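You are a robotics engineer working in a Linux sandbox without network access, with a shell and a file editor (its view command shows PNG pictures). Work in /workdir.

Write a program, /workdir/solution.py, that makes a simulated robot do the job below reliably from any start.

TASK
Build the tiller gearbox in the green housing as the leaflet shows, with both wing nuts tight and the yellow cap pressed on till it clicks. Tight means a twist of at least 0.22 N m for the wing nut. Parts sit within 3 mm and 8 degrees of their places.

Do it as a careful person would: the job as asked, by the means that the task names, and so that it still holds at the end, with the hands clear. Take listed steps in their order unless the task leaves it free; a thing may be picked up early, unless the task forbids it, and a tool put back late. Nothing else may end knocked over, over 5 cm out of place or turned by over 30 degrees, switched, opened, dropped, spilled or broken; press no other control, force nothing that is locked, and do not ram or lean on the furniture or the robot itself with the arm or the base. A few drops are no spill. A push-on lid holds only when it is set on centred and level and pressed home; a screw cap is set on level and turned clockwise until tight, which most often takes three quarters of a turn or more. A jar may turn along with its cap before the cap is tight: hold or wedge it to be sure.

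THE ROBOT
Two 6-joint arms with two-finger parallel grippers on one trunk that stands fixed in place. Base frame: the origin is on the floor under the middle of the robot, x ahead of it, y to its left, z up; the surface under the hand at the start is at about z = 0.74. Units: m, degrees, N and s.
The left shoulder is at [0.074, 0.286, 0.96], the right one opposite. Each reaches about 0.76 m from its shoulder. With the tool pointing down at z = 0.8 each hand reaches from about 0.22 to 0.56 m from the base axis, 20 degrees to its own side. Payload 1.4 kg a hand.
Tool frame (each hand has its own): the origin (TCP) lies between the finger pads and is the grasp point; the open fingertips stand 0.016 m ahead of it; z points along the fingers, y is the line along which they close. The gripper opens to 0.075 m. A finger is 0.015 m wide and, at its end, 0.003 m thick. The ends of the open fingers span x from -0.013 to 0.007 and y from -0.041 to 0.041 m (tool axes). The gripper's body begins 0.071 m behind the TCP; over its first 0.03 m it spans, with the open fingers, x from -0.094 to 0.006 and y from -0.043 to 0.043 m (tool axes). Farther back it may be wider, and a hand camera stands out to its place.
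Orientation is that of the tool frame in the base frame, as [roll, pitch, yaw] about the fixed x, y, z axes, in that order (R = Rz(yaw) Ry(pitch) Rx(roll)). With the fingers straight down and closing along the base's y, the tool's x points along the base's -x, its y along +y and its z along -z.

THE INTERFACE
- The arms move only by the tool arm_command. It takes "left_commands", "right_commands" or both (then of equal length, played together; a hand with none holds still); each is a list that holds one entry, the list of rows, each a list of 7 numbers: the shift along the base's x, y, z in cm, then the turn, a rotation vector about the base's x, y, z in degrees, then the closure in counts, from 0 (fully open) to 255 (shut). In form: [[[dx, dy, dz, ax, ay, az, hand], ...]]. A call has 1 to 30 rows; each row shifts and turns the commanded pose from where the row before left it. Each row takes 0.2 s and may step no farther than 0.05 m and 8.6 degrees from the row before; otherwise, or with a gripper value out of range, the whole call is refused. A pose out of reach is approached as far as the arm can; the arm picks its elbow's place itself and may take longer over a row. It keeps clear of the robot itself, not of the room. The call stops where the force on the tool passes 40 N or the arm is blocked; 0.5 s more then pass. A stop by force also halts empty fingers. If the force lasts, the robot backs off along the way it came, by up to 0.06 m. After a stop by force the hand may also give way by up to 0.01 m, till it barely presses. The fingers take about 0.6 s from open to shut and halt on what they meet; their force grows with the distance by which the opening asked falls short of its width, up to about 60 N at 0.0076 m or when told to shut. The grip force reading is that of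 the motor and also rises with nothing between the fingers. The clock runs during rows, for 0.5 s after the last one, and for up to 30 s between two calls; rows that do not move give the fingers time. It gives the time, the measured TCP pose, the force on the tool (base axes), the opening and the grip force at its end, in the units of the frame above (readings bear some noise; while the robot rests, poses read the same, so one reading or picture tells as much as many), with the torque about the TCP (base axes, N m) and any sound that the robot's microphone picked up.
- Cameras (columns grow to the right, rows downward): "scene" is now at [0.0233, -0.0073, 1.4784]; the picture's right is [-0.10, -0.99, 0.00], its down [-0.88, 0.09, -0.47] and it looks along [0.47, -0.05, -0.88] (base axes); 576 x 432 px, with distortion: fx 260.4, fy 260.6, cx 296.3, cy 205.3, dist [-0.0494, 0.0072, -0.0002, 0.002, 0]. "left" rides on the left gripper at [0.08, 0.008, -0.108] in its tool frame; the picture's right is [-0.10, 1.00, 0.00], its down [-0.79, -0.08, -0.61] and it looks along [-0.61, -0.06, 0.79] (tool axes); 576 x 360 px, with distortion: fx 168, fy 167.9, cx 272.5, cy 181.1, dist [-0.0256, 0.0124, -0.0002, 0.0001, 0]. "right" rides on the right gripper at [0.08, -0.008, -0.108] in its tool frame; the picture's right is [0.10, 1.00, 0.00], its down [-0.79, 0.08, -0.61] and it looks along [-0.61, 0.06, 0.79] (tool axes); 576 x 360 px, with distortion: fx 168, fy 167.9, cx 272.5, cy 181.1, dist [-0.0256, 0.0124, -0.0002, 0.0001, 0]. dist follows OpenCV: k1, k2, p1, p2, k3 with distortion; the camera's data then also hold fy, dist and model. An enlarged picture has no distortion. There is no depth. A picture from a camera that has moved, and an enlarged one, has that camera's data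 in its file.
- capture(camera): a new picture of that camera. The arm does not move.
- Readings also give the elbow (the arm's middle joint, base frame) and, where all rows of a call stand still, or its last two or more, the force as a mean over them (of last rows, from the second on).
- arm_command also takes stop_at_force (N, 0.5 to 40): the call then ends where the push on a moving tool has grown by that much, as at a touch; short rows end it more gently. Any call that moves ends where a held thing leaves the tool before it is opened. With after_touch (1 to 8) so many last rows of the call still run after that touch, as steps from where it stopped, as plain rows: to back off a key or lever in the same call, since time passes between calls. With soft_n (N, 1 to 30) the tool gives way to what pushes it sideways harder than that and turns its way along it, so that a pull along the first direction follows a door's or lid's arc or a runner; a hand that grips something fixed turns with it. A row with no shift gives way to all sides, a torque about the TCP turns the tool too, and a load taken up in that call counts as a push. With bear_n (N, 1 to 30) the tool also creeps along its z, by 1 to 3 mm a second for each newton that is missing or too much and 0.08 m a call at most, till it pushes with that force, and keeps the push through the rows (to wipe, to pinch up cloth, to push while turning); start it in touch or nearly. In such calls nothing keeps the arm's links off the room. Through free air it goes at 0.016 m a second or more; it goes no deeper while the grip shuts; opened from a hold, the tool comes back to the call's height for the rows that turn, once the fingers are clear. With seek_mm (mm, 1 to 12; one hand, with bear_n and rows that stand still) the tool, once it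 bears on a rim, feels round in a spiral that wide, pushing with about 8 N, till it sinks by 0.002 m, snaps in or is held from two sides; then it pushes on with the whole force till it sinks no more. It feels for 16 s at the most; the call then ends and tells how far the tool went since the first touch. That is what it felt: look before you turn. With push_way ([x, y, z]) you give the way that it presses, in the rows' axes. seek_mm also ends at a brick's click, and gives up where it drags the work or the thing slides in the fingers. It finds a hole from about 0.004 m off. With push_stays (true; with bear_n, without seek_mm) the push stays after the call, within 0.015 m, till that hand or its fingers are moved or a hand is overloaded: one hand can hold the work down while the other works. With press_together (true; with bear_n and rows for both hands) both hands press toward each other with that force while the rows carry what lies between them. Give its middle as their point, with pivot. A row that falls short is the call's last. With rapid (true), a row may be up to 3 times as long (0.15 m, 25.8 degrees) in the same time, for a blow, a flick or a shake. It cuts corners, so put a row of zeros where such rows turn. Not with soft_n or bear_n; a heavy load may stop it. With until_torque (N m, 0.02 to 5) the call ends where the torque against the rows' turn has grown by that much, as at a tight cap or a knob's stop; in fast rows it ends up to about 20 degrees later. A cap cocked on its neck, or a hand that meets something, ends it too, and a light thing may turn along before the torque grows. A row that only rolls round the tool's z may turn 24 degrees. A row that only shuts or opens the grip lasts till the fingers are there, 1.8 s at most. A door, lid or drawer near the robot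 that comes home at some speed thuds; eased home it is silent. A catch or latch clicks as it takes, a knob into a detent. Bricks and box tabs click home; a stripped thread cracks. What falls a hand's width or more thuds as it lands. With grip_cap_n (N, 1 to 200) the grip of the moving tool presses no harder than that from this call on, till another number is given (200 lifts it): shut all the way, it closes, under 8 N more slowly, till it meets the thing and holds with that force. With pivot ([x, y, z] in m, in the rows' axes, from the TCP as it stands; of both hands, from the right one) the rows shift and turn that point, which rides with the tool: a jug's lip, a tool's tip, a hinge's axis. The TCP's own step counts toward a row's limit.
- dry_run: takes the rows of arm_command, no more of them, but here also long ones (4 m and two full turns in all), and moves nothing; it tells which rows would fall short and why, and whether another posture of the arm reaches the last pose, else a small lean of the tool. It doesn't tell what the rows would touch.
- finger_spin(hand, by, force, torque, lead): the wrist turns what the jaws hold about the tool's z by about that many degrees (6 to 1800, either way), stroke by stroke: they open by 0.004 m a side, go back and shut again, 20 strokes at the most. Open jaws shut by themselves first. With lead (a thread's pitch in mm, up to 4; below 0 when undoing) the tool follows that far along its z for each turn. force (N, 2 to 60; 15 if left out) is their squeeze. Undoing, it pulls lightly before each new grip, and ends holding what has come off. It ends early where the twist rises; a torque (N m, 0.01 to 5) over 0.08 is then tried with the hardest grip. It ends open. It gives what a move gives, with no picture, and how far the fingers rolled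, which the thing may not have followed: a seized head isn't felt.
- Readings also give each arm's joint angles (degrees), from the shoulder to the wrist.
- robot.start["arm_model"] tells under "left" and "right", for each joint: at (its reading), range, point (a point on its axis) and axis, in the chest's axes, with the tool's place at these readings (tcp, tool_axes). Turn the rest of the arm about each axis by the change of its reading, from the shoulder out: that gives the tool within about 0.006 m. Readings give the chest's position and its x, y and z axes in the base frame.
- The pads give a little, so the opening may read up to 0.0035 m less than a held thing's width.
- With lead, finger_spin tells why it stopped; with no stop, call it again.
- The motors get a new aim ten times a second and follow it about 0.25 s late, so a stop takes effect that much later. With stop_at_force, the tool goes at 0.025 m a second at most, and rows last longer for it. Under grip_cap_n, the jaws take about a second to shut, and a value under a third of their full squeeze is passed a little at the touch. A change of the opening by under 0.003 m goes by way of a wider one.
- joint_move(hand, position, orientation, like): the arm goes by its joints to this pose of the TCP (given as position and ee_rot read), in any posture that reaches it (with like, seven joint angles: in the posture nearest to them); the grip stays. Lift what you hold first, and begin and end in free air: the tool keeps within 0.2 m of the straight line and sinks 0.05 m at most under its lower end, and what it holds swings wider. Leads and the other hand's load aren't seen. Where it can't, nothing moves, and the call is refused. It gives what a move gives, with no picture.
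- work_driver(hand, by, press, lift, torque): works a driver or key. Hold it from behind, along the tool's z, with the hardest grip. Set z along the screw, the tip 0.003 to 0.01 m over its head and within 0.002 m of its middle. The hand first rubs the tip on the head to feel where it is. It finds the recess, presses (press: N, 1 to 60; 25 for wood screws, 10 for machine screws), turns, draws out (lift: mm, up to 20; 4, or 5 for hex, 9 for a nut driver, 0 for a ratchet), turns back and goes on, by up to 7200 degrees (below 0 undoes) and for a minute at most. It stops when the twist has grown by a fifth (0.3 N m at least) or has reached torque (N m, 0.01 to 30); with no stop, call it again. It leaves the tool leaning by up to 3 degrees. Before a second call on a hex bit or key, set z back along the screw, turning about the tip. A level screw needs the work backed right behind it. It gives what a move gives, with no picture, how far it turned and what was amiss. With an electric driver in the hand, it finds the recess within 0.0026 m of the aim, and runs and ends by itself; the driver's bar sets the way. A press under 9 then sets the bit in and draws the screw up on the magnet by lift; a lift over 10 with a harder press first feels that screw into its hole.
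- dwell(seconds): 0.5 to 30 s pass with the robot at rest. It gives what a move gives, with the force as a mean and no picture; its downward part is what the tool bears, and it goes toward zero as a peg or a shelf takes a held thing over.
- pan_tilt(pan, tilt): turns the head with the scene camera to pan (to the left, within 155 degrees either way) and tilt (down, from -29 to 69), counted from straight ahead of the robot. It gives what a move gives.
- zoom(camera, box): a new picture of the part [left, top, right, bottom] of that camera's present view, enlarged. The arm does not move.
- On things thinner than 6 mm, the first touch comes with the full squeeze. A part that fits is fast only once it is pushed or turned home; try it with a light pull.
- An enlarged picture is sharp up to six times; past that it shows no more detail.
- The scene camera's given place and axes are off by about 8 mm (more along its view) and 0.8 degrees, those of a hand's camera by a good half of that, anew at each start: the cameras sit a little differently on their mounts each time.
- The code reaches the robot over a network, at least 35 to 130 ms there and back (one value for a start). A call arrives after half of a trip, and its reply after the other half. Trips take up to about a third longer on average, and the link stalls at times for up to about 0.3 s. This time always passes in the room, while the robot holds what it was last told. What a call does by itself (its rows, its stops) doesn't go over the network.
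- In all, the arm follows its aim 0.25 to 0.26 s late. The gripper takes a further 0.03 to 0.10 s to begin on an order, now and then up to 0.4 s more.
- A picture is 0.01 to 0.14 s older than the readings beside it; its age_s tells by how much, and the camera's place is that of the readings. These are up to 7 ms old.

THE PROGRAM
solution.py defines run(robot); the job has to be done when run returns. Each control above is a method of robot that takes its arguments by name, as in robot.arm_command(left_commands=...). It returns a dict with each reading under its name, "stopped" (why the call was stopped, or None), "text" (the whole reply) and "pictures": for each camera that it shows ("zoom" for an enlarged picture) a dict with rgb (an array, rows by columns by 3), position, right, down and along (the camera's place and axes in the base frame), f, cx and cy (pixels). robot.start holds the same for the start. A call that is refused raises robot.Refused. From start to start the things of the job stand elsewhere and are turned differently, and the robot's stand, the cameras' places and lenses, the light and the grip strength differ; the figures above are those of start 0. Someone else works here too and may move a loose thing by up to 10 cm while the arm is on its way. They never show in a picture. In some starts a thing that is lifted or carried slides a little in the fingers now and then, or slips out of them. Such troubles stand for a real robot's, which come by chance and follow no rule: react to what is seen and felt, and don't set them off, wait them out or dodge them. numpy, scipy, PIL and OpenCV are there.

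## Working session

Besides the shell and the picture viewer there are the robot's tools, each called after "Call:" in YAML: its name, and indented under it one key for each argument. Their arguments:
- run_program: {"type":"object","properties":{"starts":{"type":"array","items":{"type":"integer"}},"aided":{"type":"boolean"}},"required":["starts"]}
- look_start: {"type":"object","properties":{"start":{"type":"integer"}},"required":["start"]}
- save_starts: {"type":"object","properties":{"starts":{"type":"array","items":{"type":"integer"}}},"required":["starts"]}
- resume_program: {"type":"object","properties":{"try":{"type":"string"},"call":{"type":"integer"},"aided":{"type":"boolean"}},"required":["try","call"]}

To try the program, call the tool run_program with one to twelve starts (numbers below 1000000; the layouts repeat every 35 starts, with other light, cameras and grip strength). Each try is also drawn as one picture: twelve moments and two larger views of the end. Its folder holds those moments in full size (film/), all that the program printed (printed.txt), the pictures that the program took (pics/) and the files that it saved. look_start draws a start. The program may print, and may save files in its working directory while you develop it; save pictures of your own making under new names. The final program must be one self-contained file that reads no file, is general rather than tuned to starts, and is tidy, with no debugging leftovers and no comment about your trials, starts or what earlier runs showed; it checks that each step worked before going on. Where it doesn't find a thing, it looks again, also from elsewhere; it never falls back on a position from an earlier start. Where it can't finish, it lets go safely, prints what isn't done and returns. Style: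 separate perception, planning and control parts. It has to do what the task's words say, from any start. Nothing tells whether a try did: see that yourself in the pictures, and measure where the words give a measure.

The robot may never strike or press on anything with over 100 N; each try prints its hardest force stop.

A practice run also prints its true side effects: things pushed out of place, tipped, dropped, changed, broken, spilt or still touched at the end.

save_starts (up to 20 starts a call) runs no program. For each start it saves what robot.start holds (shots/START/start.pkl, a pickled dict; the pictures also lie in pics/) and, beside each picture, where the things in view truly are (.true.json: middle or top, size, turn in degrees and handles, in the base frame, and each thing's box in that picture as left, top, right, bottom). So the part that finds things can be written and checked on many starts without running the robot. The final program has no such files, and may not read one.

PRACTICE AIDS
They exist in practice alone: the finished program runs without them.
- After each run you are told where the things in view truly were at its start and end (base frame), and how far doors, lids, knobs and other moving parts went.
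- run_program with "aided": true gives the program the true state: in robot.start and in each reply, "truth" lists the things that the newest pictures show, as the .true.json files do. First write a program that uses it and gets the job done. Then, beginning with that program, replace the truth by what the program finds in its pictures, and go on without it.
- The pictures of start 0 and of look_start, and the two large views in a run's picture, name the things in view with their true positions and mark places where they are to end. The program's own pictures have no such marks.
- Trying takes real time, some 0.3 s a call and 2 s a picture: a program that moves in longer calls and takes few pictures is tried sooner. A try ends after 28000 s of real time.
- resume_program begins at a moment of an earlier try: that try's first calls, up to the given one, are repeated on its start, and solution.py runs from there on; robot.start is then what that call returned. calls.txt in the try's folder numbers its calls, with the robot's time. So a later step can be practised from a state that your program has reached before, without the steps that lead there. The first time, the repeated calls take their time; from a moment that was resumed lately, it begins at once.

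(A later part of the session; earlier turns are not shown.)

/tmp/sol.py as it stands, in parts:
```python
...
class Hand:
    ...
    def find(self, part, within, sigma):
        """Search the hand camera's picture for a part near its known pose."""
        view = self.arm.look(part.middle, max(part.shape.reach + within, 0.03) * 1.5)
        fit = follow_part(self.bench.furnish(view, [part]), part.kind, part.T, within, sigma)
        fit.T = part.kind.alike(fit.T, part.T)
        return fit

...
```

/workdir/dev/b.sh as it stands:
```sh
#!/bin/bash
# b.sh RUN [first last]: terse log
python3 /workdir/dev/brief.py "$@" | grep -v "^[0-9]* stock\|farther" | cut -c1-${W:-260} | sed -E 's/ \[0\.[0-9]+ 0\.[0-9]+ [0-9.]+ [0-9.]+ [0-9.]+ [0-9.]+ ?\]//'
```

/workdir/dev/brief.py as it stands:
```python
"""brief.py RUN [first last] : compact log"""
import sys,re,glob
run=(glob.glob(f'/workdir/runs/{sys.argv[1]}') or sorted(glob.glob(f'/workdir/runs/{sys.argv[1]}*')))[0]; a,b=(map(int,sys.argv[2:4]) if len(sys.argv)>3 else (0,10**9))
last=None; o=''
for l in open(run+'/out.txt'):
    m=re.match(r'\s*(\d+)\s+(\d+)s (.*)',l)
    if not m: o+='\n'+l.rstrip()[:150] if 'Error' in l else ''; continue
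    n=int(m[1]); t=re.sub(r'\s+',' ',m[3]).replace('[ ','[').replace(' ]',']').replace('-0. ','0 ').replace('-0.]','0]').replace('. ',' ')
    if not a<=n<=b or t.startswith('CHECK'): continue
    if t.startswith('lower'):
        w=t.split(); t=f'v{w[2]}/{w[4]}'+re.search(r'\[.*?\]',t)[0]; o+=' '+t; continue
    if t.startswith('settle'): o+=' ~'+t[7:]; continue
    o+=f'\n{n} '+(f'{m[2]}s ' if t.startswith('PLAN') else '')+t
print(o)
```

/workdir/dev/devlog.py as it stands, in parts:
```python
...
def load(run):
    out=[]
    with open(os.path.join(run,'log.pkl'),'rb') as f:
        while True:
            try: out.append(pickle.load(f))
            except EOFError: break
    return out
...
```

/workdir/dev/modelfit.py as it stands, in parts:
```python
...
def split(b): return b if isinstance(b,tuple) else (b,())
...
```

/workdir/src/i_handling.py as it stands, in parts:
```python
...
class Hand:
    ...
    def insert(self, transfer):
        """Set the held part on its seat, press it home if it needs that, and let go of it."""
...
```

Call:
run_program:
  starts: [19,2]

```text
start 19: the program ran to its end; ended at 1383 s after 629 calls; force stops 0; side effects: none; picture: runs/043_start19/film.png
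truly, at the start (base frame, m): flanged bush middle [0.259, 0.025, 0.751], turned 152.0 degrees; flanged bush middle [0.518, -0.044, 0.751], turned 152.0 degrees; flanged bush middle [0.532, -0.159, 0.751], turned 111.0 degrees; input pinion middle [0.514, 0.123, 0.78], turned -3.0 degrees; double gear middle [0.297, -0.206, 0.781], turned 116.0 degrees; output gear middle [0.419, -0.331, 0.793], turned 47.0 degrees; dowel pin middle [0.427, -0.138, 0.761], turned 55.0 degrees; dowel pin middle [0.208, -0.077, 0.752], turned -59.0 degrees; red housing gasket middle [0.25, 0.33, 0.758], turned -90.0 degrees; gear cover middle [0.443, 0.306, 0.761], turned -63.0 degrees; wing nut middle [0.173, 0.044, 0.749], turned -145.0 degrees; wing nut middle [0.53, 0.037, 0.749], turned 57.0 degrees; yellow blanking cap middle [0.31, -0.321, 0.754], turned -180.0 degrees; gearbox leaflet middle [0.679, -0.039, 0.873], turned -90.0 degrees
truly, at the end (base frame, m): flanged bush middle [0.37, 0.081, 0.765], turned -144.0 degrees; input pinion middle [0.37, 0.08, 0.797], turned -167.0 degrees; double gear middle [0.37, 0.038, 0.789], turned 73.0 degrees; output gear middle [0.37, -0.008, 0.801], turned 7.0 degrees; dowel pin middle [0.425, 0.03, 0.786], turned -134.0 degrees; dowel pin middle [0.315, 0.03, 0.786], turned 168.0 degrees; red housing gasket middle [0.37, 0.03, 0.785], turned 90.0 degrees; gear cover middle [0.371, 0.03, 0.807], turned -90.0 degrees; wing nut middle [0.37, -0.066, 0.818], turned 165.0 degrees; wing nut middle [0.37, 0.126, 0.818], turned -125.0 degrees; yellow blanking cap middle [0.371, 0.038, 0.825], turned -165.0 degrees
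At the output gear: the arm was stopped: stopped in row 8 (right hand): the held thing left the tool; the commanded pose is now the measured one.
At the right wing nut: the fingers missed the wing nut.
At the right wing nut: the arm fell short of a pose.
At the right wing nut: the arm fell short of a pose.
At the right wing nut: the arm fell short of a pose.
The gearbox is built.

start 2: the program ran to its end; ended at 1091 s after 501 calls; force stops 0; side effects: none; picture: runs/043_start2/film.png
truly, at the start (base frame, m): flanged bush middle [0.308, -0.131, 0.751], turned 79.0 degrees; flanged bush middle [0.521, -0.263, 0.76], turned 128.0 degrees; flanged bush middle [0.431, -0.216, 0.76], turned 136.0 degrees; input pinion middle [0.459, -0.272, 0.789], turned 132.0 degrees; double gear middle [0.391, -0.438, 0.772], turned -142.0 degrees; output gear middle [0.507, -0.1, 0.775], turned 167.0 degrees; dowel pin middle [0.376, -0.103, 0.76], turned -29.0 degrees; red housing gasket middle [0.3, 0.28, 0.758], turned -90.0 degrees; gear cover middle [0.615, 0.347, 0.761], turned 72.0 degrees; wing nut middle [0.294, 0.043, 0.749], turned 161.0 degrees; wing nut middle [0.294, -0.026, 0.749], turned 129.0 degrees; yellow blanking cap middle [0.581, -0.178, 0.745], turned 58.0 degrees
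truly, at the end (base frame, m): flanged bush middle [0.419, -0.058, 0.765], turned 0.0 degrees; flanged bush middle [0.42, 0.03, 0.765], turned -7.0 degrees; flanged bush middle [0.42, -0.012, 0.765], turned 104.0 degrees; input pinion middle [0.42, 0.031, 0.797], turned 60.0 degrees; double gear middle [0.42, -0.012, 0.789], turned 150.0 degrees; output gear middle [0.42, -0.058, 0.801], turned 129.0 degrees; dowel pin middle [0.475, -0.02, 0.786], turned -149.0 degrees; dowel pin middle [0.365, -0.02, 0.786], turned -129.0 degrees; red housing gasket middle [0.42, -0.02, 0.785], turned 90.0 degrees; gear cover middle [0.42, -0.02, 0.807], turned -90.0 degrees; wing nut middle [0.42, -0.116, 0.818], turned 104.0 degrees; wing nut middle [0.42, 0.076, 0.818], turned -124.0 degrees; yellow blanking cap middle [0.42, -0.012, 0.825], turned 58.0 degrees
At the output bush: the fingers missed the bush.
The gearbox is built.
```

```bash
cd /workdir; dev/b.sh 043_start19 | grep -v "swing to" | grep -v "   nut\|  nut " | cut -c1-190 | sed -n '/PLAN output gear/,/PLAN far dowel/p;/PLAN right wing/,$p' | grep -v "fix 0" | head -90; python3 - <<'E'
import sys,re; sys.path.insert(0,'dev')
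from devlog import load
for n,name,kw,r,dt in load('runs/043_start19'):
    if 'out of reach' in r.get('text',''):
        t=r['text']; k=t.find('out of reach'); s='left' if 'left_commands' in kw else 'right'; print(n,len(kw[s+'_commands'][0]),t[k:k+170].split('\n')[0]); print(r[s+'_position'],r[s+'_ee_rot'],r[s+'_joint angles'])
E
```

```text
171 326s PLAN output gear right cost 0.7 output gear [0.413 -0.336 0.794] lean 0 
173 find output gear 0.67 449 [-0.3 -3.8 -3.4 -0.9 0.7 -0.1] ~[0.6 0.1 -1.2]
175 gripped 11.5 of 11.9
178 held output gear 0.65 356 [-0.4 0.3 0.4 -0.1 -0.1 0.1]
179 HEARD None stopped in row 8 (right hand): the held thing left the tool; the commanded pose is now the
179 TROUBLE output gear the arm was stopped: stopped in row 8 (right hand): the held thing left the tool; the commanded pose is now the measured one
200 confirm output gear [0.384 -0.329 0.781] t49 0.39 0.54
200 confirm output gear [0.384 -0.329 0.781] t49 0.39 0.54
200 confirm output gear [0.384 -0.329 0.781] t49 0.39 0.54
200 confirm output gear [0.384 -0.329 0.781] t49 0.39 0.54
200 scanned [0.384 -0.329 0.781] []
200 456s PLAN output gear right cost 4.6 output gear [0.384 -0.329 0.781] lean 34 
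202 find output gear 0.65 420 [1 -0.2 -0.1 -1.2 1.2 -1.] ~[-1.2 -0.7 -3.8] ~[-1.7 0.6 -0.5] ~[-0.9 -0.1 -0.9]
206 gripped 11.4 of 11.9
209 held output gear 0.63 339 [0.9 -0.3 0.7 0.5 0.5 -0.2]
211 held output gear 0.71 338 [-0.2 0 -0.2 0 -0.5 0.]
217 held output gear 0.71 336 [-0.1 0 0 0 0 0]
224 check 0.68 398 [0.5 0 -1.8 0 0 11.1]
224 506s PLAN far dowel right cost 0.7 dowel [0.422 -0.143 0.761] lean 1 
411 1016s PLAN right wing nut left cost 12.1 wing nut [0.162 0.04 0.75] lean 31 [0.428 0.295 0.74]
413 find wing nut 0.50 240 [4 1.6 -0.6 -2.2 0.3 0.9] ~[-3.4 -0.2 -3.1] ~[-3.4 0.8 -3.1] ~[-3.8 3.6 -3.1] ~[-4.3 3.9 -3.1]
417 gripped 34.3 of 16.0
418 TROUBLE right wing nut the fingers missed the wing nut
437 scanned [0.437 0.095 0.75] ['wing nut']
441 scanned [0.436 -0.045 0.75] ['wing nut']
446 scanned [0.185 0.05 0.75] []
446 1175s PLAN right wing nut left cost 17.6 wing nut [0.17 0.039 0.749] lean 35 [0.428 0.295 0.74]
449 find wing nut 0.53 272 [-6.1 0.9 0.1 -3.3 2.4 -0.7]
451 find wing nut 0.52 275 [1.9 1.2 0.1 1.2 -0.5 0.2]
452 TROUBLE right wing nut the arm fell short of a pose
469 1257s PLAN right wing nut left cost 21.0 wing nut [0.168 0.04 0.749] lean 27 [0.428 0.295 0.74]
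471 find wing nut 0.48 247 [-1.7 -0.5 0 -0.7 -0.1 0.3]
472 TROUBLE right wing nut the arm fell short of a pose
489 1323s PLAN right wing nut left cost 22.2 wing nut [0.166 0.04 0.749] lean 32 [0.428 0.295 0.74]
491 find wing nut 0.51 270 [-0.4 0.3 -0.3 0 0.5 -0.3] ~[-1.9 4.6 -2.7] ~[-2.7 3.4 -1.8] ~[-2.8 2.9 -1.5] ~[-2.3 2.4 -3.]
496 gripped 14.2 of 16.0
497 TROUBLE right wing nut the arm fell short of a pose ~[1.5 1.2 -2.5] ~[0.8 0.5 0] v2.4/1.0[-2.5 1.6] v-0.9/-6.0[-0.9 1.8]
521 1439s PLAN right wing nut left cost 20.7 wing nut [0.209 0.074 0.75] lean 15 [0.428 0.295 0.74]
523 find wing nut 0.49 275 [-2.7 -2.2 -1.7 1.4 -0.1 0.4]
525 find wing nut 0.50 275 [-0.1 0.7 -0.9 -0.1 0.2 -0.2] ~[2 0.5 -2.4] ~[-1.1 0.2 -1.6]
528 gripped 15.2 of 16.0
530 held wing nut 0.42 237 [-2.1 0.1 -0.1 -0.7 0.2 -0.8]
535 1523s PLAN right wing nut left cost 11.3 wing nut [0.429 0.295 0.749] lean 5 
537 find wing nut 0.59 273 [1 1.9 1.4 0.4 -0.5 -0.6] ~[0.7 1.3 -2.8] ~[-0.2 -0.2 -1.8]
540 gripped 14.7 of 16.0
542 held wing nut 0.55 214 [0.3 -0.1 1.9 0.7 -0.8 1.]
544 held wing nut 0.52 214 [0.2 0 -0.2 0.2 0.3 0.3]
548 held wing nut 0.47 216 [0 0.1 0.1 -0.5 0.6 0.4]
553 pull: rose 1.2 [1.4 -0.8 -3.2]
594 HEARD None stopped in row 5 (left hand): the torque grew by the amount asked; the commanded pose is n
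599 HEARD None stopped in row 10 (left hand): the torque grew by the amount asked; the commanded pose is 
601 1662s PLAN cap right cost 1.2 cap [0.304 -0.326 0.755] lean 1 
604 find cap 0.59 221 [-2 -1.9 -1.3 0.5 1.5 0] ~[1.3 0.5 0.9] ~[-0.6 -0.3 -0.4]
607 gripped 33.0 of 34.0
609 held cap 0.65 243 [-0.5 0 0.7 0.5 -0.1 0.]
611 held cap 0.69 242 [0 0.1 0.2 -0.1 0.2 0.]
617 held cap 0.69 243 [0 0 -0.2 0.1 -0.2 0]
621 grope 3 [-0.8 0.9 -1.9] [0.3 0.4 -0.1] v1.1/-5.1[-0.5 -1.3]
623 press 8.0 [0.9 0.6 6.2]
624 HEARD snap None
624 press 16.0 [1 -0.7 8.8]
625 press 24.0 [0.6 1.8 11.4]
628 check 0.68 268 [0.6 0 1.1 -0.1 -0.2 0.]
452 11 out of reach, approached as far as the arm can: row 6 (row 6: the arm would meet the robot's body; short by 0.004 m and 0.0 degrees)
[0.172, 0.0428, 0.7582] [-179.5, -35.9, -142.6] [38.9, 38.0, 0.0, 130.5, 20.7, 55.1, 73.7]
472 12 out of reach, approached as far as the arm can: row 7 (row 7: the arm would meet the robot's body; short by 0.004 m and 0.0 degrees)
[0.1729, 0.0371, 0.7594] [-176.8, -25.3, -157.4] [45.0, 35.1, 0.0, 125.9, 26.1, 65.4, 66.7]
497 4 out of reach, approached as far as the arm can: row 4 (row 4: the arm would meet the robot's body; short by 0.004 m and 0.0 degrees)
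[0.1676, 0.0408, 0.7743] [179.5, -31.9, -156.6] [43.4, 37.3, 0.0, 121.3, 35.8, 61.1, 62.9]
```

```bash
cd /workdir; dev/b.sh 043_start2 | grep -v "swing to" | grep -v "   nut\|  nut " | cut -c1-190 | sed -n '/PLAN output bush/,/PLAN input pinion/p' | head -40; grep -h "PLAN\|grope\|held up\|check" runs/043_start2/out.txt | awk '{print $3,$4,$5,$6}' | tr '\n' ';' | cut -c1-1500
```

```text
75 317s PLAN output bush left cost 12.5 bush [0.31 -0.142 0.751] lean 45 [0.391 0.41 0.756]
78 fix 0.78 950 [-5.4 15.8 -1.8 0.9 1.2 -1.]
80 fix 0.80 811 [2.4 0 1.1 0 0 0.1]
82 fix 0.76 754 [1.6 3.1 -0.5 0.4 -0.1 0]
82 480s PLAN output bush left cost 12.5 bush [0.31 -0.142 0.751] lean 45 [0.391 0.41 0.756]
84 find bush 0.62 241 [-1.9 -4.6 2.8 -0.4 0.3 0.]
86 find bush 0.61 239 [-0.4 1.4 0 0.2 -0.2 0] ~[0.5 -0.4 -0.6]
88 gripped 0.0 of 17.7
89 TROUBLE output bush the fingers missed the bush
107 727s PLAN output bush left cost 17.8 bush [0.351 -0.17 0.751] lean 45 [0.385 0.429 0.756]
110 find bush 0.57 241 [-1.6 -0.6 2.5 -0.6 0.1 0] ~[0.4 -0.2 -0.4]
112 gripped 15.6 of 17.7
115 held bush 0.61 196 [-1.5 0.1 0.1 0 -1.4 0]
122 782s PLAN output bush left cost 7.7 bush [0.386 0.419 0.752] lean 26 
125 find bush 0.54 282 [6.8 7.6 -0.4 -0.8 1.3 5.3]
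127 find bush 0.57 279 [0.3 0.9 0.3 -0.1 0 0.2] ~[1.2 0.5 -0.1] ~[-0.2 0.2 -0.2]
130 gripped 24.5 of 25.6
132 held bush 0.64 230 [0.3 0 -0.6 0.3 0.1 -0.4]
134 held bush 0.54 232 [0.6 0.2 -1 -0.1 -0.7 0.1]
135 fix 0.69 580 [-2.5 -0.4 0.3 0 0.4 0.3] ~[-0.9 1 -0.7] ~[1.2 -0.7 1.3] ~[0.5 -1 -0.3] ~[0.1 -0.5 0]
140 held bush 0.48 230 [-0.4 -0.3 0.4 0.1 -0.1 -0.2]
141 fix 0.62 539 [0.6 0 0.6 0 0 0.1] v13.4/7.8[-0.7 1.5]
142 sounded 0.8 -> 0.5
143 grope 3 [1.2 0.2 -7.1] [-0.6 1 -0.3] v3.6/0.1[-1 1.3] v3.0/-6.9[-1.9 0.3]
147 fix 0.66 539 [1.3 -1.4 -0.4 -0.1 -0.1 -0.3]
148 check 0.40 148 [-0.2 0 0.1 0 0.3 0]
148 837s PLAN input pinion right cost 0.7 input pinion [0.46 -0.284 0.79] lean 1 
PLAN input bush right;grope 3 [-0.9 0.5;check 0.69 291 [;PLAN middle bush right;check 0.69 292 [;PLAN output bush left;PLAN output bush left;PLAN output bush left;PLAN output bush left;grope 3 [ 1.2;check 0.40 148 [-0.2;PLAN input pinion right;check 0.65 233 [;PLAN double gear right;check 0.75 362 [;PLAN output gear right;grope 3 [ 0.;check 0.55 441 [;PLAN far dowel left;grope 3 [ 0.5;grope 4.5 [ 0.6;check 0.52 100 [-0.8;PLAN near dowel right;grope 3 [-2.9 -1.2;grope 4.5 [ -2.1;grope 6 [ 2.1;check 0.64 81 [;PLAN gasket left cost;grope 3 [ -1.3;grope 4.5 [ 0.2;grope 6 [ 1.9;check 0.63 274 [;PLAN cover left cost;grope 3 [ -0.4;grope 4.5 [ -1.1;grope 6 [ 4.7;grope 3 [ -1.7;grope 3 [ -0.2;grope 3 [ 0.3;grope 3 [0.3 0.5;check 0.62 571 [;PLAN left wing nut;PLAN right wing nut;PLAN cap right cost;check 0.62 269 [-0.1;
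```

```bash
cd /workdir && ls && wc -l src/*.py && cat dev/opt.json
```

```text
dev
keep
pics
runs
shots
solution.py
src
start0
tools
view
   141 src/a_geometry.py
   211 src/b_solids.py
   147 src/c_parts.py
    61 src/c_robot.py
    75 src/c_seats.py
   307 src/d_vision.py
   361 src/e_scene.py
    91 src/f_kinematics.py
   263 src/g_planner.py
   244 src/h_arm.py
   466 src/i_handling.py
   107 src/j_job.py
  2474 total
{"troubles": 6, "minutes": 40}
```

```bash
cd /workdir && cat src/i_handling.py
```

```text
# ======================================================================================
# Control: handling one part
# ======================================================================================

# Where to try a part that is held up: mm aside, the direction from the camera's line of sight, degrees of turn.
TAPS = [(0, 0, 0), (0, 0, 0), (1.5, 0, 0.6), (1.5, 180, -0.6), (3, 0, 0), (3, 180, 0), (1.5, 90, -0.6), (1.5, 270, 0.6),
        (0, 0, 1.2), (0, 0, -1.2), (4.5, 0, 0), (4.5, 180, 0)]


class Hand:
    """An arm at work on the bench, steered by its camera."""

    def __init__(self, arm, head, bench, planner):
        self.arm, self.head, self.bench, self.planner = arm, head, bench, planner
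        self.part = self.held = self.hold = self.source = None
        self.aligned, self.depth_doubt, self.way_back = False, 0.0, []

    # ---------------------------------------------------------------- looking

    def fix(self, around=None):
        """Look at the housing and take from it where the tool truly is."""
        arm, housing = self.arm, self.bench.housing
        wide = not self.aligned or self.part and self.part.kind in LARGE_KINDS
        view = arm.look(housing.middle if around is None else around, 0.2 if wide else 0.125)
        view.blockers += [(part.shape, part.T) for part in self.bench.loose if part is not self.part]
        view.blockers += [(self.part.shape, arm.T @ self.held)] if self.part else []
        shape, sigma = self.bench.assembly(), freedom(20, 8)
        fit = refine([view], shape, housing.T, sigma, (8, 5, 3, 2)) if self.aligned else Fit(housing.T)
        if fit.score < 0.55:
            guesses = [raised(turned_about(housing.T, housing.middle, turn(UP, a)), z)
                       for a in (-5, -2.5, 0, 2.5, 5) for z in (-0.02, 0, 0.02)]
            rough = locate(view, shape, guesses, 0.06, sigma, keep=5)
            fit = max(fit, refine([view], shape, rough.T, sigma, (10, 6, 4, 3, 2)), key=lambda f: f.score)
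        LOG("fix", "%.2f" % fit.score, fit.count, (difference(fit.T, housing.T) * [1e3, 1e3, 1e3, 57, 57, 57]).round(1), (np.sqrt(np.diag(fit.doubt)) * [1e3, 1e3, 1e3, 57, 57, 57]).round(2))
        if fit.score < 0.4:
            raise Trouble("the hand's camera does not find the housing")
        arm.reconcile(housing.T, fit.T, shape.middle, fit.doubt)
        self.aligned = True
        view.pose, view.blockers = arm.T @ arm.mount, [(Gripper(arm.opening), arm.T)]
        return view

    def sight(self, part, within):
        """Look for a loose part near its known pose, and bring that pose and the arm's into agreement; tells if it is plain to see."""
        kind, lean = part.kind, 1.5 if min(part.tilt, 180 - part.tilt) < 6 else 8
        view = self.bench.furnish(self.arm.look(part.middle, max(part.shape.reach + within, 0.03) * 1.5), [part])
        fit = follow_part(view.for_parts(), kind, part.T, within, freedom(8, (lean, lean, 10)))
        seen = kind.alike(fit.T, part.T)
        LOG("find", kind.name, "%.2f" % fit.score, fit.count, (difference(seen, part.T) * [1e3, 1e3, 1e3, 57, 57, 57]).round(1))
        if fit.score < 0.58 * kind.sure:
            raise Lost("the " + kind.name + " is not where it was seen")
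        doubt = freedom((3, 3, 1.5), (2 * lean, 2 * lean, 30))
        if np.linalg.norm(seen[:2, 3] - part.T[:2, 3]) > 0.014 or angle_between(seen[:3, 2], part.T[:3, 2]) > 9:
            doubt *= [10, 10, 3, 10, 10, 10]
        part.T = self.arm.reconcile(part.T, seen, part.shape.middle, np.diag(doubt ** 2), depth_blur(view, kind, seen))
        return fit.score > 1.2 * kind.sure

    def witness(self):
        """Let the scene camera tell where a large held part is, since that hides the housing from the hand."""
        arm, housing, shape, T = self.arm, self.bench.housing, self.part.shape, self.arm.T @ self.held
        view = self.head.look(housing.middle + 0.03 * UP, 0.14)
        view.blockers = [(Gripper(arm.opening), arm.T), (shape, T)]
        base = refine([view], self.bench.assembly(), housing.T, freedom(0.5, 0.02), (3, 2))
        view.pose = housing.T @ inv(base.T) @ view.pose
        fit = refine([view], shape, T, freedom(3, 1.5), (10, 6, 4, 3, 2), but=T)
        LOG("witness %.2f %.2f" % (base.score, fit.score), fit.count, (difference(base.T, housing.T)[:3] / MM).round(1), (difference(fit.T, T) * [1e3, 1e3, 1e3, 57, 57, 57]).round(1), (np.sqrt(np.diag(fit.doubt)) * [1e3, 1e3, 1e3, 57, 57, 57]).round(2))
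        if fit.score > 0.3:
            arm.reconcile(fit.T, T, shape.middle, fit.doubt + np.diag(freedom(0.2, 0.1) ** 2))

    def inspect(self):
        """Measure how the part sits in the fingers; it may have slid, swung or turned between the pads."""
        arm, part, sigma = self.arm, self.part, freedom((3, 1, 3), (2, 6, 6))
        if arm.opening < self.hold.width - 5 * MM:
            raise Trouble("the " + part.kind.name + " has slipped out of the fingers")
        view = arm.look(apply(arm.T @ self.held, part.shape.middle), part.shape.reach * 1.5 + 0.006)
        view.pose, view.blockers = arm.mount, [(Gripper(self.hold.width), np.eye(4))]
        fit = follow_part(view, part.kind, self.held, 0.006, sigma)
        if fit.score < 0.47:
            step = min(np.degrees(5 * MM / part.shape.reach), 10)
            guesses = [turned_about(self.held, self.hold.pad, turn([0, 1, 0], k * step)) for k in range(-5, 6)]
            guesses += [self.held @ spun(spin) for spin in range(-45, 46, 10) if part.kind is NUT]
            wider = find_part(view, part.kind, guesses, 0.012, sigma, normal=None)
            fit = wider if wider.score > fit.score + 0.03 else fit
        fit.T = part.kind.alike(fit.T, self.held)
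        LOG("held", part.kind.name, "%.2f" % fit.score, fit.count, (difference(fit.T, self.held) * [1e3, 1e3, 1e3, 57, 57, 57]).round(1))
        if fit.score > 0.32:
            blur = depth_blur(view, part.kind, fit.T)
            moved = apply(fit.T, part.shape.middle) - apply(self.held, part.shape.middle)
            farther = unit(blur) * (moved @ unit(blur))
            self.depth_doubt += 2 * np.sum((moved - farther) ** 2)
            doubted = blur @ blur / (blur @ blur + self.depth_doubt)
            self.held, self.depth_doubt = shifted(fit.T, -doubted * farther), self.depth_doubt * doubted
            LOG("   farther %.1f doubted %.2f" % (moved @ unit(blur) / MM, doubted))

    # ---------------------------------------------------------------- moving

    def travel(self, goal, opening=None):
        """Go to a pose by a clear way, with the fingers at an opening if they are empty."""
        arm = self.arm
        path = self.planner.route(arm, goal, max(opening or 0, arm.opening), self.part, self.part and self.held)
        arm.closure = arm.closure if opening is None else closure_for(opening)
        arm.sag = arm.sag.clip(-0.01, 0.01)
        arm.move(path + [goal])
        self.way_back = path[:-4:-1]

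    def align(self):
        """Learn the arm's errors from looks at the housing in several postures."""
        middle, base = self.bench.housing.middle, self.arm.kinematics.base
        for yaw, pitch in ((45, 0), (0, 25), (-45, 10)):
            R = tool_rotation(heading(middle - base) + yaw * np.sign(base[1]), pitch)
            goal = pose(middle + 0.17 * UP + R[:, 0] * [0.03, 0.03, 0] - R[:, 2] * [0.13, 0.13, 0], R)
            self.travel(self.arm.true_pose(self.planner.lifted(self.arm, goal, 0)))
            self.fix()

    def park(self):
        if np.linalg.norm(self.arm.miss(self.arm.home, np.zeros(3))) > 0.04:
            self.travel(self.arm.home)

    def pick(self, transfer):
        """Take a part and lift it clear of what it stood on; returns False if it lies too unlike the plan for that."""
        arm, part, hold, grip = self.arm, transfer.part, transfer.hold, transfer.grip
        opening = self.planner.opening(part, part.T @ grip, hold)
        self.travel(backed(part.T @ grip, BACK_OFF), opening)
        planned = part.T
        plain = self.sight(part, 0.02)
        shift, angle = gap(part.T, planned)
        if shift > 0.014 or angle > 9:
            return False
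        if np.linalg.norm(arm.miss(backed(part.T @ grip, BACK_OFF), hold.pad)) > 7 * MM:
            arm.move([backed(part.T @ grip, BACK_OFF - 0.008)], 0.3)
            self.sight(part, 0.005)
        arm.settle([backed(part.T @ grip, d) for d in (0.022, 0)], hold.pad, 1.3 * MM)
        if hold.scrapes:
            arm.lower(part.T @ grip, hold.pad, -5 * MM, 2.5 * MM)
        held = inv(arm.T) @ part.T
        if np.linalg.norm(arm.miss(part.T @ grip, hold.pad)) < 5 * MM:
            arm.follow([0])
        LOG("gripped %.1f of %.1f" % (arm.opening / MM, hold.width / MM))
        if not -4 * MM < arm.opening - hold.width < 2 * MM:
            self.back_off(opening)
            raise (Trouble if plain else Lost)("the fingers missed the " + part.kind.name)
        self.part, self.hold, self.source, self.depth_doubt = part, hold, part.T, (2.5 * MM) ** 2
        self.held = shifted(held, [0, -apply(held, hold.at)[1], 0])
        up = raised(arm.T, LIFT)
        for _ in range(2):
            arm.move([up], 0.2)
            arm.learn(up, 0.6)
            if arm.miss(up, hold.pad)[2] < 6 * MM:
                break
        if arm.miss(up, hold.pad)[2] > 0.7 * LIFT:
            self.part = None
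            self.back_off(opening)
            raise Lost("the " + part.kind.name + " is stuck")
        self.inspect()
        return True

    def back_off(self, opening):
        """Stop pressing, open the fingers and draw them back."""
        arm, here = self.arm, self.arm.T
        arm.sag = np.zeros(6)
        eased = arm.rows_through([here], 0.3)
        arm.follow(eased + [opening] + arm.rows_through([backed(here, BACK_OFF)] * 2, 0.25, eased[-1]))

    def release(self):
        self.part.T, self.part = self.arm.T @ self.held, None
        self.back_off(self.hold.width + 7 * MM)

    def put_down(self, goal):
        """Lower the held part till it is borne, and let go of it."""
        arm, part = self.arm, self.part
        self.travel(raised(goal, LIFT) @ inv(self.held))
        arm.settle([raised(goal, 8 * MM) @ inv(self.held)], self.held[:3, 3], 2 * MM)
        arm.lower(goal @ inv(self.held), self.held[:3, 3], -8 * MM)
        self.release()
        part.T = goal if goal is self.source else come_to_rest(part.kind, part.T)

    def withdraw(self, as_it_came):
        """Get clear of whatever the hand was at, with the part if that is still in the fingers."""
        arm = self.arm
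        if self.part:
            arm.send([0])
            if arm.opening < self.hold.width - 5 * MM:
                self.bench.parts.remove(self.part)
                self.part = None
        if as_it_came:
            arm.move(self.way_back if self.way_back and gap(arm.T, self.way_back[0])[0] < 0.06 else [raised(arm.T, 0.02)], 0.4)
        elif self.part:
            arm.sag, out = np.zeros(6), way_out(arm.T, arm.opening)
            arm.move([out, arm.true_pose(self.planner.lifted(arm, out, min(arm.T[2, 3] + 0.05, TABLE_Z + 0.16)))], 0.25)
        elif hand_room(arm.T, arm.opening, self.bench.things) < 0.011:
            self.back_off(min(arm.opening + 7 * MM, 0.06))

    def scan(self, goal, point, doubtful):
        """Look at a place from close by, for doubtful finds and for new ones; returns those that stay in doubt."""
        self.travel(goal, 0.075)
        view = self.arm.look(point, 0.16)
        self.bench.confirm(view, doubtful)
        return doubtful + self.bench.detect([view])

    def meshed(self, seat, goal):
        """The goal with the held gear turned so that its teeth fall between those of the gear before it."""
        if seat.kind not in MESHES:
            return goal
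        kind, there, here = MESHES[seat.kind]
        before, line = next(part for part in self.bench.parts if part.kind is kind), self.bench.housing.T
        wanted = 180 + 180 / here + spin_between(before.T, line) * there / here
        return goal @ spun(wrap(wanted + spin_between(goal, line), 360 / here))

    def bring(self, transfer):
        """Bring the held part over its seat; returns the goal, turned as the part and the hand need it."""
        seat, goal = transfer.seat, transfer.goal
        if not seat.spins:
            goal = self.meshed(seat, goal @ spun(spin_between(goal, goal @ transfer.grip @ self.held)))
        self.travel(raised(goal, seat.travel + 0.011) @ inv(self.held))
        self.measure()
        return self.meshed(seat, goal)

    def measure(self):
        """Find anew where the held part is against the housing."""
        self.inspect()
        self.fix()
        if self.part.kind in LARGE_KINDS:
            self.witness()

    def aside(self, reach, angle):
        """A level shift by some mm, at an angle to the camera's line of sight to the held part."""
        sight = self.arm.T[:3, :3] @ (self.held[:3, 3] - self.arm.mount[:3, 3])
        return turn(UP, heading(sight) + angle) @ [reach * MM, 0, 0]

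    def sound(self, seat, left):
        """Where the housing's face bears a small part, correct that part's distance from the camera by the height of it."""
        arm, lower = self.arm, left - seat.travel
        sight = unit(self.held[:3, 3] - arm.mount[:3, 3])
        slope = -(arm.T[:3, :3] @ sight)[2]
        if seat.kind not in (BUSH, DOWEL) or not -3 * MM < lower < 7 * MM:
            return False
        gain = self.depth_doubt * slope / (self.depth_doubt * slope ** 2 + (0.7 * MM) ** 2)
        self.held, self.depth_doubt = shifted(self.held, gain * lower * sight), self.depth_doubt * (1 - gain * slope)
        LOG("sounded %.1f -> %.1f" % (lower / MM, gain * lower / MM))
        return abs(gain * lower) > 1.2 * MM

    def grope(self, goal, level):
        """Slide the held part in growing rings over the rim that bears it at a level; tells whether it has sunk in."""
        arm, point, tool = self.arm, self.held[:3, 3], goal @ inv(self.held)
        centre = arm.miss(tool, point) * [1, 1, 0] + (level - 6 * MM) * UP
        for radius in (3, 4.5, 6, 7.5):
            ring = [self.aside(radius, angle) for angle in range(0, 420, 24)] + [np.zeros(3)] * 2
            shakes = 0.7 * (-1) ** np.arange(len(ring))
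            arm.follow([arm.aim_for(shifted(tool, centre + offset), shake) for offset, shake in zip(ring, shakes)] + [arm.aim_for(shifted(tool, centre))])
            miss = arm.miss(tool, point)
            LOG("grope", radius, (miss / MM).round(1), arm.force)
            if np.linalg.norm(miss[:2]) > 8 * MM:
                break
            if -miss[2] < level - 2.5 * MM:
                self.held = inv(arm.T) @ shifted(arm.T @ self.held, miss * [1, 1, 0])
                return True
            centre += miss * [0.5, 0.5, 0]
        return False

    def feel_in(self, seat, goal):
        """Lower the held part till it may be let go. Where it is held up, feel for the hole, or lift it and try anew."""
        arm, level, taps = self.arm, seat.travel, 0
        ends = np.array([(-STUD_X, 0, 0), (STUD_X, 0, 0)] if seat.spins else [(0, 0, 0)]) * MM
        on_teeth = 0.014 if seat.kind in MESHES else 0
        for _ in range(12):
            reach, angle, spin = TAPS[taps]
            if level < on_teeth:
                reach, spin = 0, wrap(taps * 0.382, 1) * seat.kind.period
            target = shifted(goal, self.aside(reach, angle)) @ spun(spin)
            if level > seat.travel - 3 * MM:
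                arm.settle([raised(target, max(level, seat.travel) + 3.5 * MM) @ inv(self.held)], apply(self.held, ends), 0.9 * MM)
            else:
                arm.place([raised(target, level + (6 if seat.spins else 3.5) * MM) @ inv(self.held)])
            if level > on_teeth:
                self.measure()
            left = arm.lower(target @ inv(self.held), self.held[:3, 3], 0.8 * MM)
            if left > seat.drop + 2 * MM and self.sound(seat, left):
                continue
            while left > max(seat.drop, on_teeth) and self.grope(target, left):
                left = arm.lower(target @ inv(self.held), self.held[:3, 3], 0.8 * MM)
            if left < seat.drop + 2 * MM and np.linalg.norm(arm.miss(goal @ inv(self.held), self.held[:3, 3])[:2]) < 8 * MM:
                return
            level, taps = left if left > seat.drop else seat.travel, 1 if left < level - 4 * MM else taps + 1
            LOG("held up at %.1f" % (left / MM))
        raise Trouble("the " + seat.name + " does not go in")

    def check(self, part, seat, goal):
        """See whether a part that was let go sits on its seat; if that is not plain, look from elsewhere and take the best look."""
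        def sits(fit, least, slack):
            off = difference(fit.T, goal) / slack
            return fit.score > least and np.linalg.norm(off[:2]) < 2.5 * MM and off[2] < 2.2 * MM and np.linalg.norm(off[3:5]) < 0.1

        middle, looks = apply(goal, part.shape.middle), []
        while len(looks) < 3 and not any(sits(fit, 0.37, 1) for fit, _ in looks):
            if looks:
                self.travel(self.planner.vantage(self.arm, middle))
            view = self.fix(middle)
            view = self.bench.furnish(self.arm.look(middle, 0.07) if part.shape.reach < 0.03 else view, [part])
            view = view if part.shape.colour == "steel" else view.for_parts()
            fits = [fit_part([view], part.kind, raised(goal, z * MM), freedom((0.7, 0.7, 4), (2, 2, 6)), spans=(6, 4, 3, 2)) for z in (0, 4, 8)]
            looks.append((max(fits, key=lambda fit: fit.score), view))
            LOG("check %.2f" % looks[-1][0].score, looks[-1][0].count, (difference(looks[-1][0].T, goal) * [1e3, 1e3, 1e3, 57, 57, 57]).round(1))
        fit, view = max(looks, key=lambda look: look[0].score + sits(look[0], 0.37, 1))
        part.T = fit.T if fit.score > 0.3 else part.T
        if not sits(fit, 0.3, 1.35):
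            raise Trouble("the " + seat.name + " is not on its seat")
        part.T, part.seat = small_wheel(view, fit.T) if part.kind is DOUBLE else fit.T, seat

    def press_home(self):
        """Press the held part down ever harder until it clicks."""
        arm, aim = self.arm, self.arm.aim
        for depth in np.arange(8, 57, 8) * MM:
            clicked = "snap" in arm.heard
            arm.follow([raised(aim, -depth)])
            LOG("press", depth / MM, arm.force)
            if clicked:
                return
        raise Trouble("the " + self.part.kind.name + " does not click")

    def insert(self, transfer):
        """Set the held part on its seat, press it home if it needs that, and let go of it."""
        part, seat, goal = self.part, transfer.seat, self.bring(transfer)
        self.arm.heard = ""
        self.feel_in(seat, goal)
        if seat.kind is CAP:
            self.press_home()
        self.release()
        self.check(part, seat, goal)


class NutTurner:
    """Turns a wing nut down its stud, stroke by stroke. Angles run clockwise from where the hand sets the nut on."""

    REST, LEAD, TORQUE = 7.5 * MM, 1.25 * MM, 0.4

    def __init__(self, hand, transfer):
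        self.hand, self.arm, self.transfer = hand, hand.arm, transfer
        self.nut, self.goal, self.long_end = transfer.part, transfer.goal, 187 if transfer.stroke == LONG_STROKE else 97
        self.angle = self.turned = self.height = 0.0

    @property
    def place(self):
        """The nut's pose on the stud if it had sunk as far as it has, but not turned."""
        return raised(self.goal, max(self.REST - self.LEAD * self.turned / 360, 0))

    @property
    def hub_angle(self):
        """The hand's angle at which the fingers stand along the wings; a quarter turn from it they face their tips."""
        return (heading(inv(self.hand.held)[:3, 1]) - 90 + self.turned) % 180

    def tool(self, angle, rise=0.0):
        return raised(self.place, rise) @ spun(-angle) @ inv(self.hand.held)

    def swing(self, end, rise, first=(), most=20, **options):
        """After some first steps, swing the hand about the stud by `most` degrees a row; tells whether a twist stopped it."""
        arm = self.arm
        q = arm.solve(np.array([self.tool(angle) for angle in np.linspace(self.angle, end, 13)]))
        travel = np.degrees(np.abs(np.diff(np.nan_to_num(q), axis=0)).sum(0)) / [5, 5, 5, 7, 7, 20]
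        angles = np.linspace(self.angle, end, 2 + int(max(*travel, abs(end - self.angle) / most)))
        stopped = arm.send([*first, *(arm.aim_for(self.tool(a, rise)) for a in angles[1:])], rapid=True, **options)["stopped"]
        self.angle = angles.mean() + spin_between(arm.T @ self.hand.held, self.goal @ spun(-angles.mean()))
        LOG("swing to %.0f: %.0f" % (end, self.angle), "turned %.0f" % self.turned, "w %.1f" % (arm.opening / MM), (arm.miss(self.tool(self.angle), self.hand.held[:3, 3]) / MM).round(1), arm.force, arm.torque)
        if stopped and "torque" not in stopped:
            raise Trouble("the arm was stopped: " + stopped)
        return bool(stopped)

    def twist(self, end, opening, most=20, press=2.5 * MM):
        """Grip the nut and turn it; tells whether the torque stopped the hand, which goes by the first row that turns."""
        start = self.angle
        tight = self.swing(end, -press, [opening], most, until_torque=self.TORQUE)
        self.turned += self.angle - start
        return tight

    def look(self):
        """Correct the count of turns by how the wings stand; returns by how much the nut lagged, None if it is not seen."""
        expected, sigma = self.place @ spun(-self.turned), freedom((3, 3, 1.5), (2, 2, 10))
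        view = self.hand.bench.furnish(self.arm.look(apply(expected, NUT.shape.middle), 0.035), [self.nut])
        fit = follow_part(view, NUT, expected, 0.005, sigma)
        if fit.score < 0.47:
            guesses = [expected @ spun(spin) for spin in np.arange(0, 180, 9)]
            fit = max(fit, find_part(view, NUT, guesses, 0.006, sigma, keep=5, normal=None), key=lambda f: f.score)
        lag = wrap(spin_between(expected, fit.T) - 60, 180) + 60
        LOG("   nut %.2f" % fit.score, ((fit.T[:3, 3] - self.goal[:3, 3]) / MM).round(1), "lag %.0f" % lag)
        if fit.score < 0.27:
            return None
        self.turned, self.height = self.turned - lag, fit.T[2, 3] - self.goal[2, 3]
        self.nut.T = self.place @ spun(-self.turned)
        return lag

    def regrip(self):
        """Let go, and swing the open fingers back to the hub or the wings' tips; returns by how much the nut had lagged."""
        lagged, askew = 0.0, 0
        for _ in range(6):
            self.swing(self.hub_angle % 90 + askew, MM, [self.arm.aim_for(self.tool(self.angle, MM)), NUT_OPENING])
            if np.linalg.norm(self.arm.miss(self.tool(self.angle, MM), self.hand.held[:3, 3])) > 3 * MM:
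                self.arm.settle([self.tool(self.angle, MM)], self.hand.held[:3, 3], 2 * MM)
            lag = self.look()
            lagged += lag or 0
            if lag is not None and abs(lag) < 9 and not askew:
                return lagged
            askew = 0 if lag is not None else askew + 10
        raise Lost("the wing nut is not on its stud")

    def start_thread(self):
        """Set the held nut on the stud and give it a first stroke; a light pull tells whether it has caught."""
        arm, hand, seat = self.arm, self.hand, self.transfer.seat
        self.goal = hand.bring(self.transfer)
        for reach, angle, _ in TAPS:
            target = shifted(self.goal, hand.aside(reach, angle))
            arm.settle([raised(target, seat.travel + 3.5 * MM) @ inv(hand.held)], hand.held[:3, 3], 0.9 * MM)
            hand.measure()
            arm.lower(target @ inv(hand.held), hand.held[:3, 3], 2 * MM)
            self.angle = self.turned = 0.0
            cocked = self.twist(self.long_end, 0, 12, 5 * MM)
            low = arm.T[2, 3]
            arm.place([self.tool(self.angle, 0.012)])
            LOG("pull: rose %.1f" % ((arm.T[2, 3] - low) / MM), arm.force)
            if arm.T[2, 3] - low < 6 * MM and not cocked:
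                self.nut.T, hand.part = self.place @ spun(-self.turned), None
                hand.held = inv(self.transfer.grip) @ spun(spin_between(inv(self.transfer.grip), hand.held))
                return
            self.swing(0, 0.012)
        raise Trouble("the " + seat.name + " does not catch on its thread")

    def come_back(self):
        """Bring the open hand to a nut that is on its stud already."""
        hand, sunk = self.hand, self.REST - np.clip(self.nut.T[2, 3] - self.goal[2, 3], 0, self.REST)
        hand.held, self.turned = inv(self.transfer.grip), 180 * round(2 * sunk / self.LEAD) + spin_between(self.nut.T, self.goal)
        hand.travel(self.tool(0, BACK_OFF), NUT_OPENING)
        hand.fix()
        self.arm.settle([self.tool(0, rise) for rise in (0.025, MM)], hand.held[:3, 3], 1.5 * MM)

    def run_down(self):
        """Turn the nut on till it is snug, and then till it withstands a slow stroke with the full squeeze."""
        self.regrip()
        snug = False
        for _ in range(50):
            if not snug:
                by_hub = abs(wrap(self.angle - self.hub_angle, 180)) < 45
                snug = self.twist(self.long_end, 0) if by_hub else self.twist(97, 0.033)
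                snug |= self.regrip() > 25
                continue
            stopped = self.twist(min(self.angle + 70, self.transfer.stroke), 0, 4)
            gripped = self.arm.opening > 0.012
            snug = gripped and stopped or self.regrip() > 20
            if gripped and snug:
                return
        raise Trouble("the wing nut does not go tight")

    def screw_on(self):
        """Fetch the nut, unless it is on its stud already, turn it tight, and see that it is down on the cover."""
        hand, off = self.hand, difference(self.nut.T, self.goal)
        if np.linalg.norm(off[:2]) < 7 * MM and self.nut.tilt < 12:
            self.come_back()
        elif hand.pick(self.transfer):
            self.start_thread()
        else:
            return
        self.run_down()
        hand.back_off(NUT_OPENING)
        height = self.height
        self.look()
        if min(height, self.height) > 3.5 * MM:
            raise Trouble("the wing nut binds before it is down")
        self.nut.seat = self.transfer.seat
```

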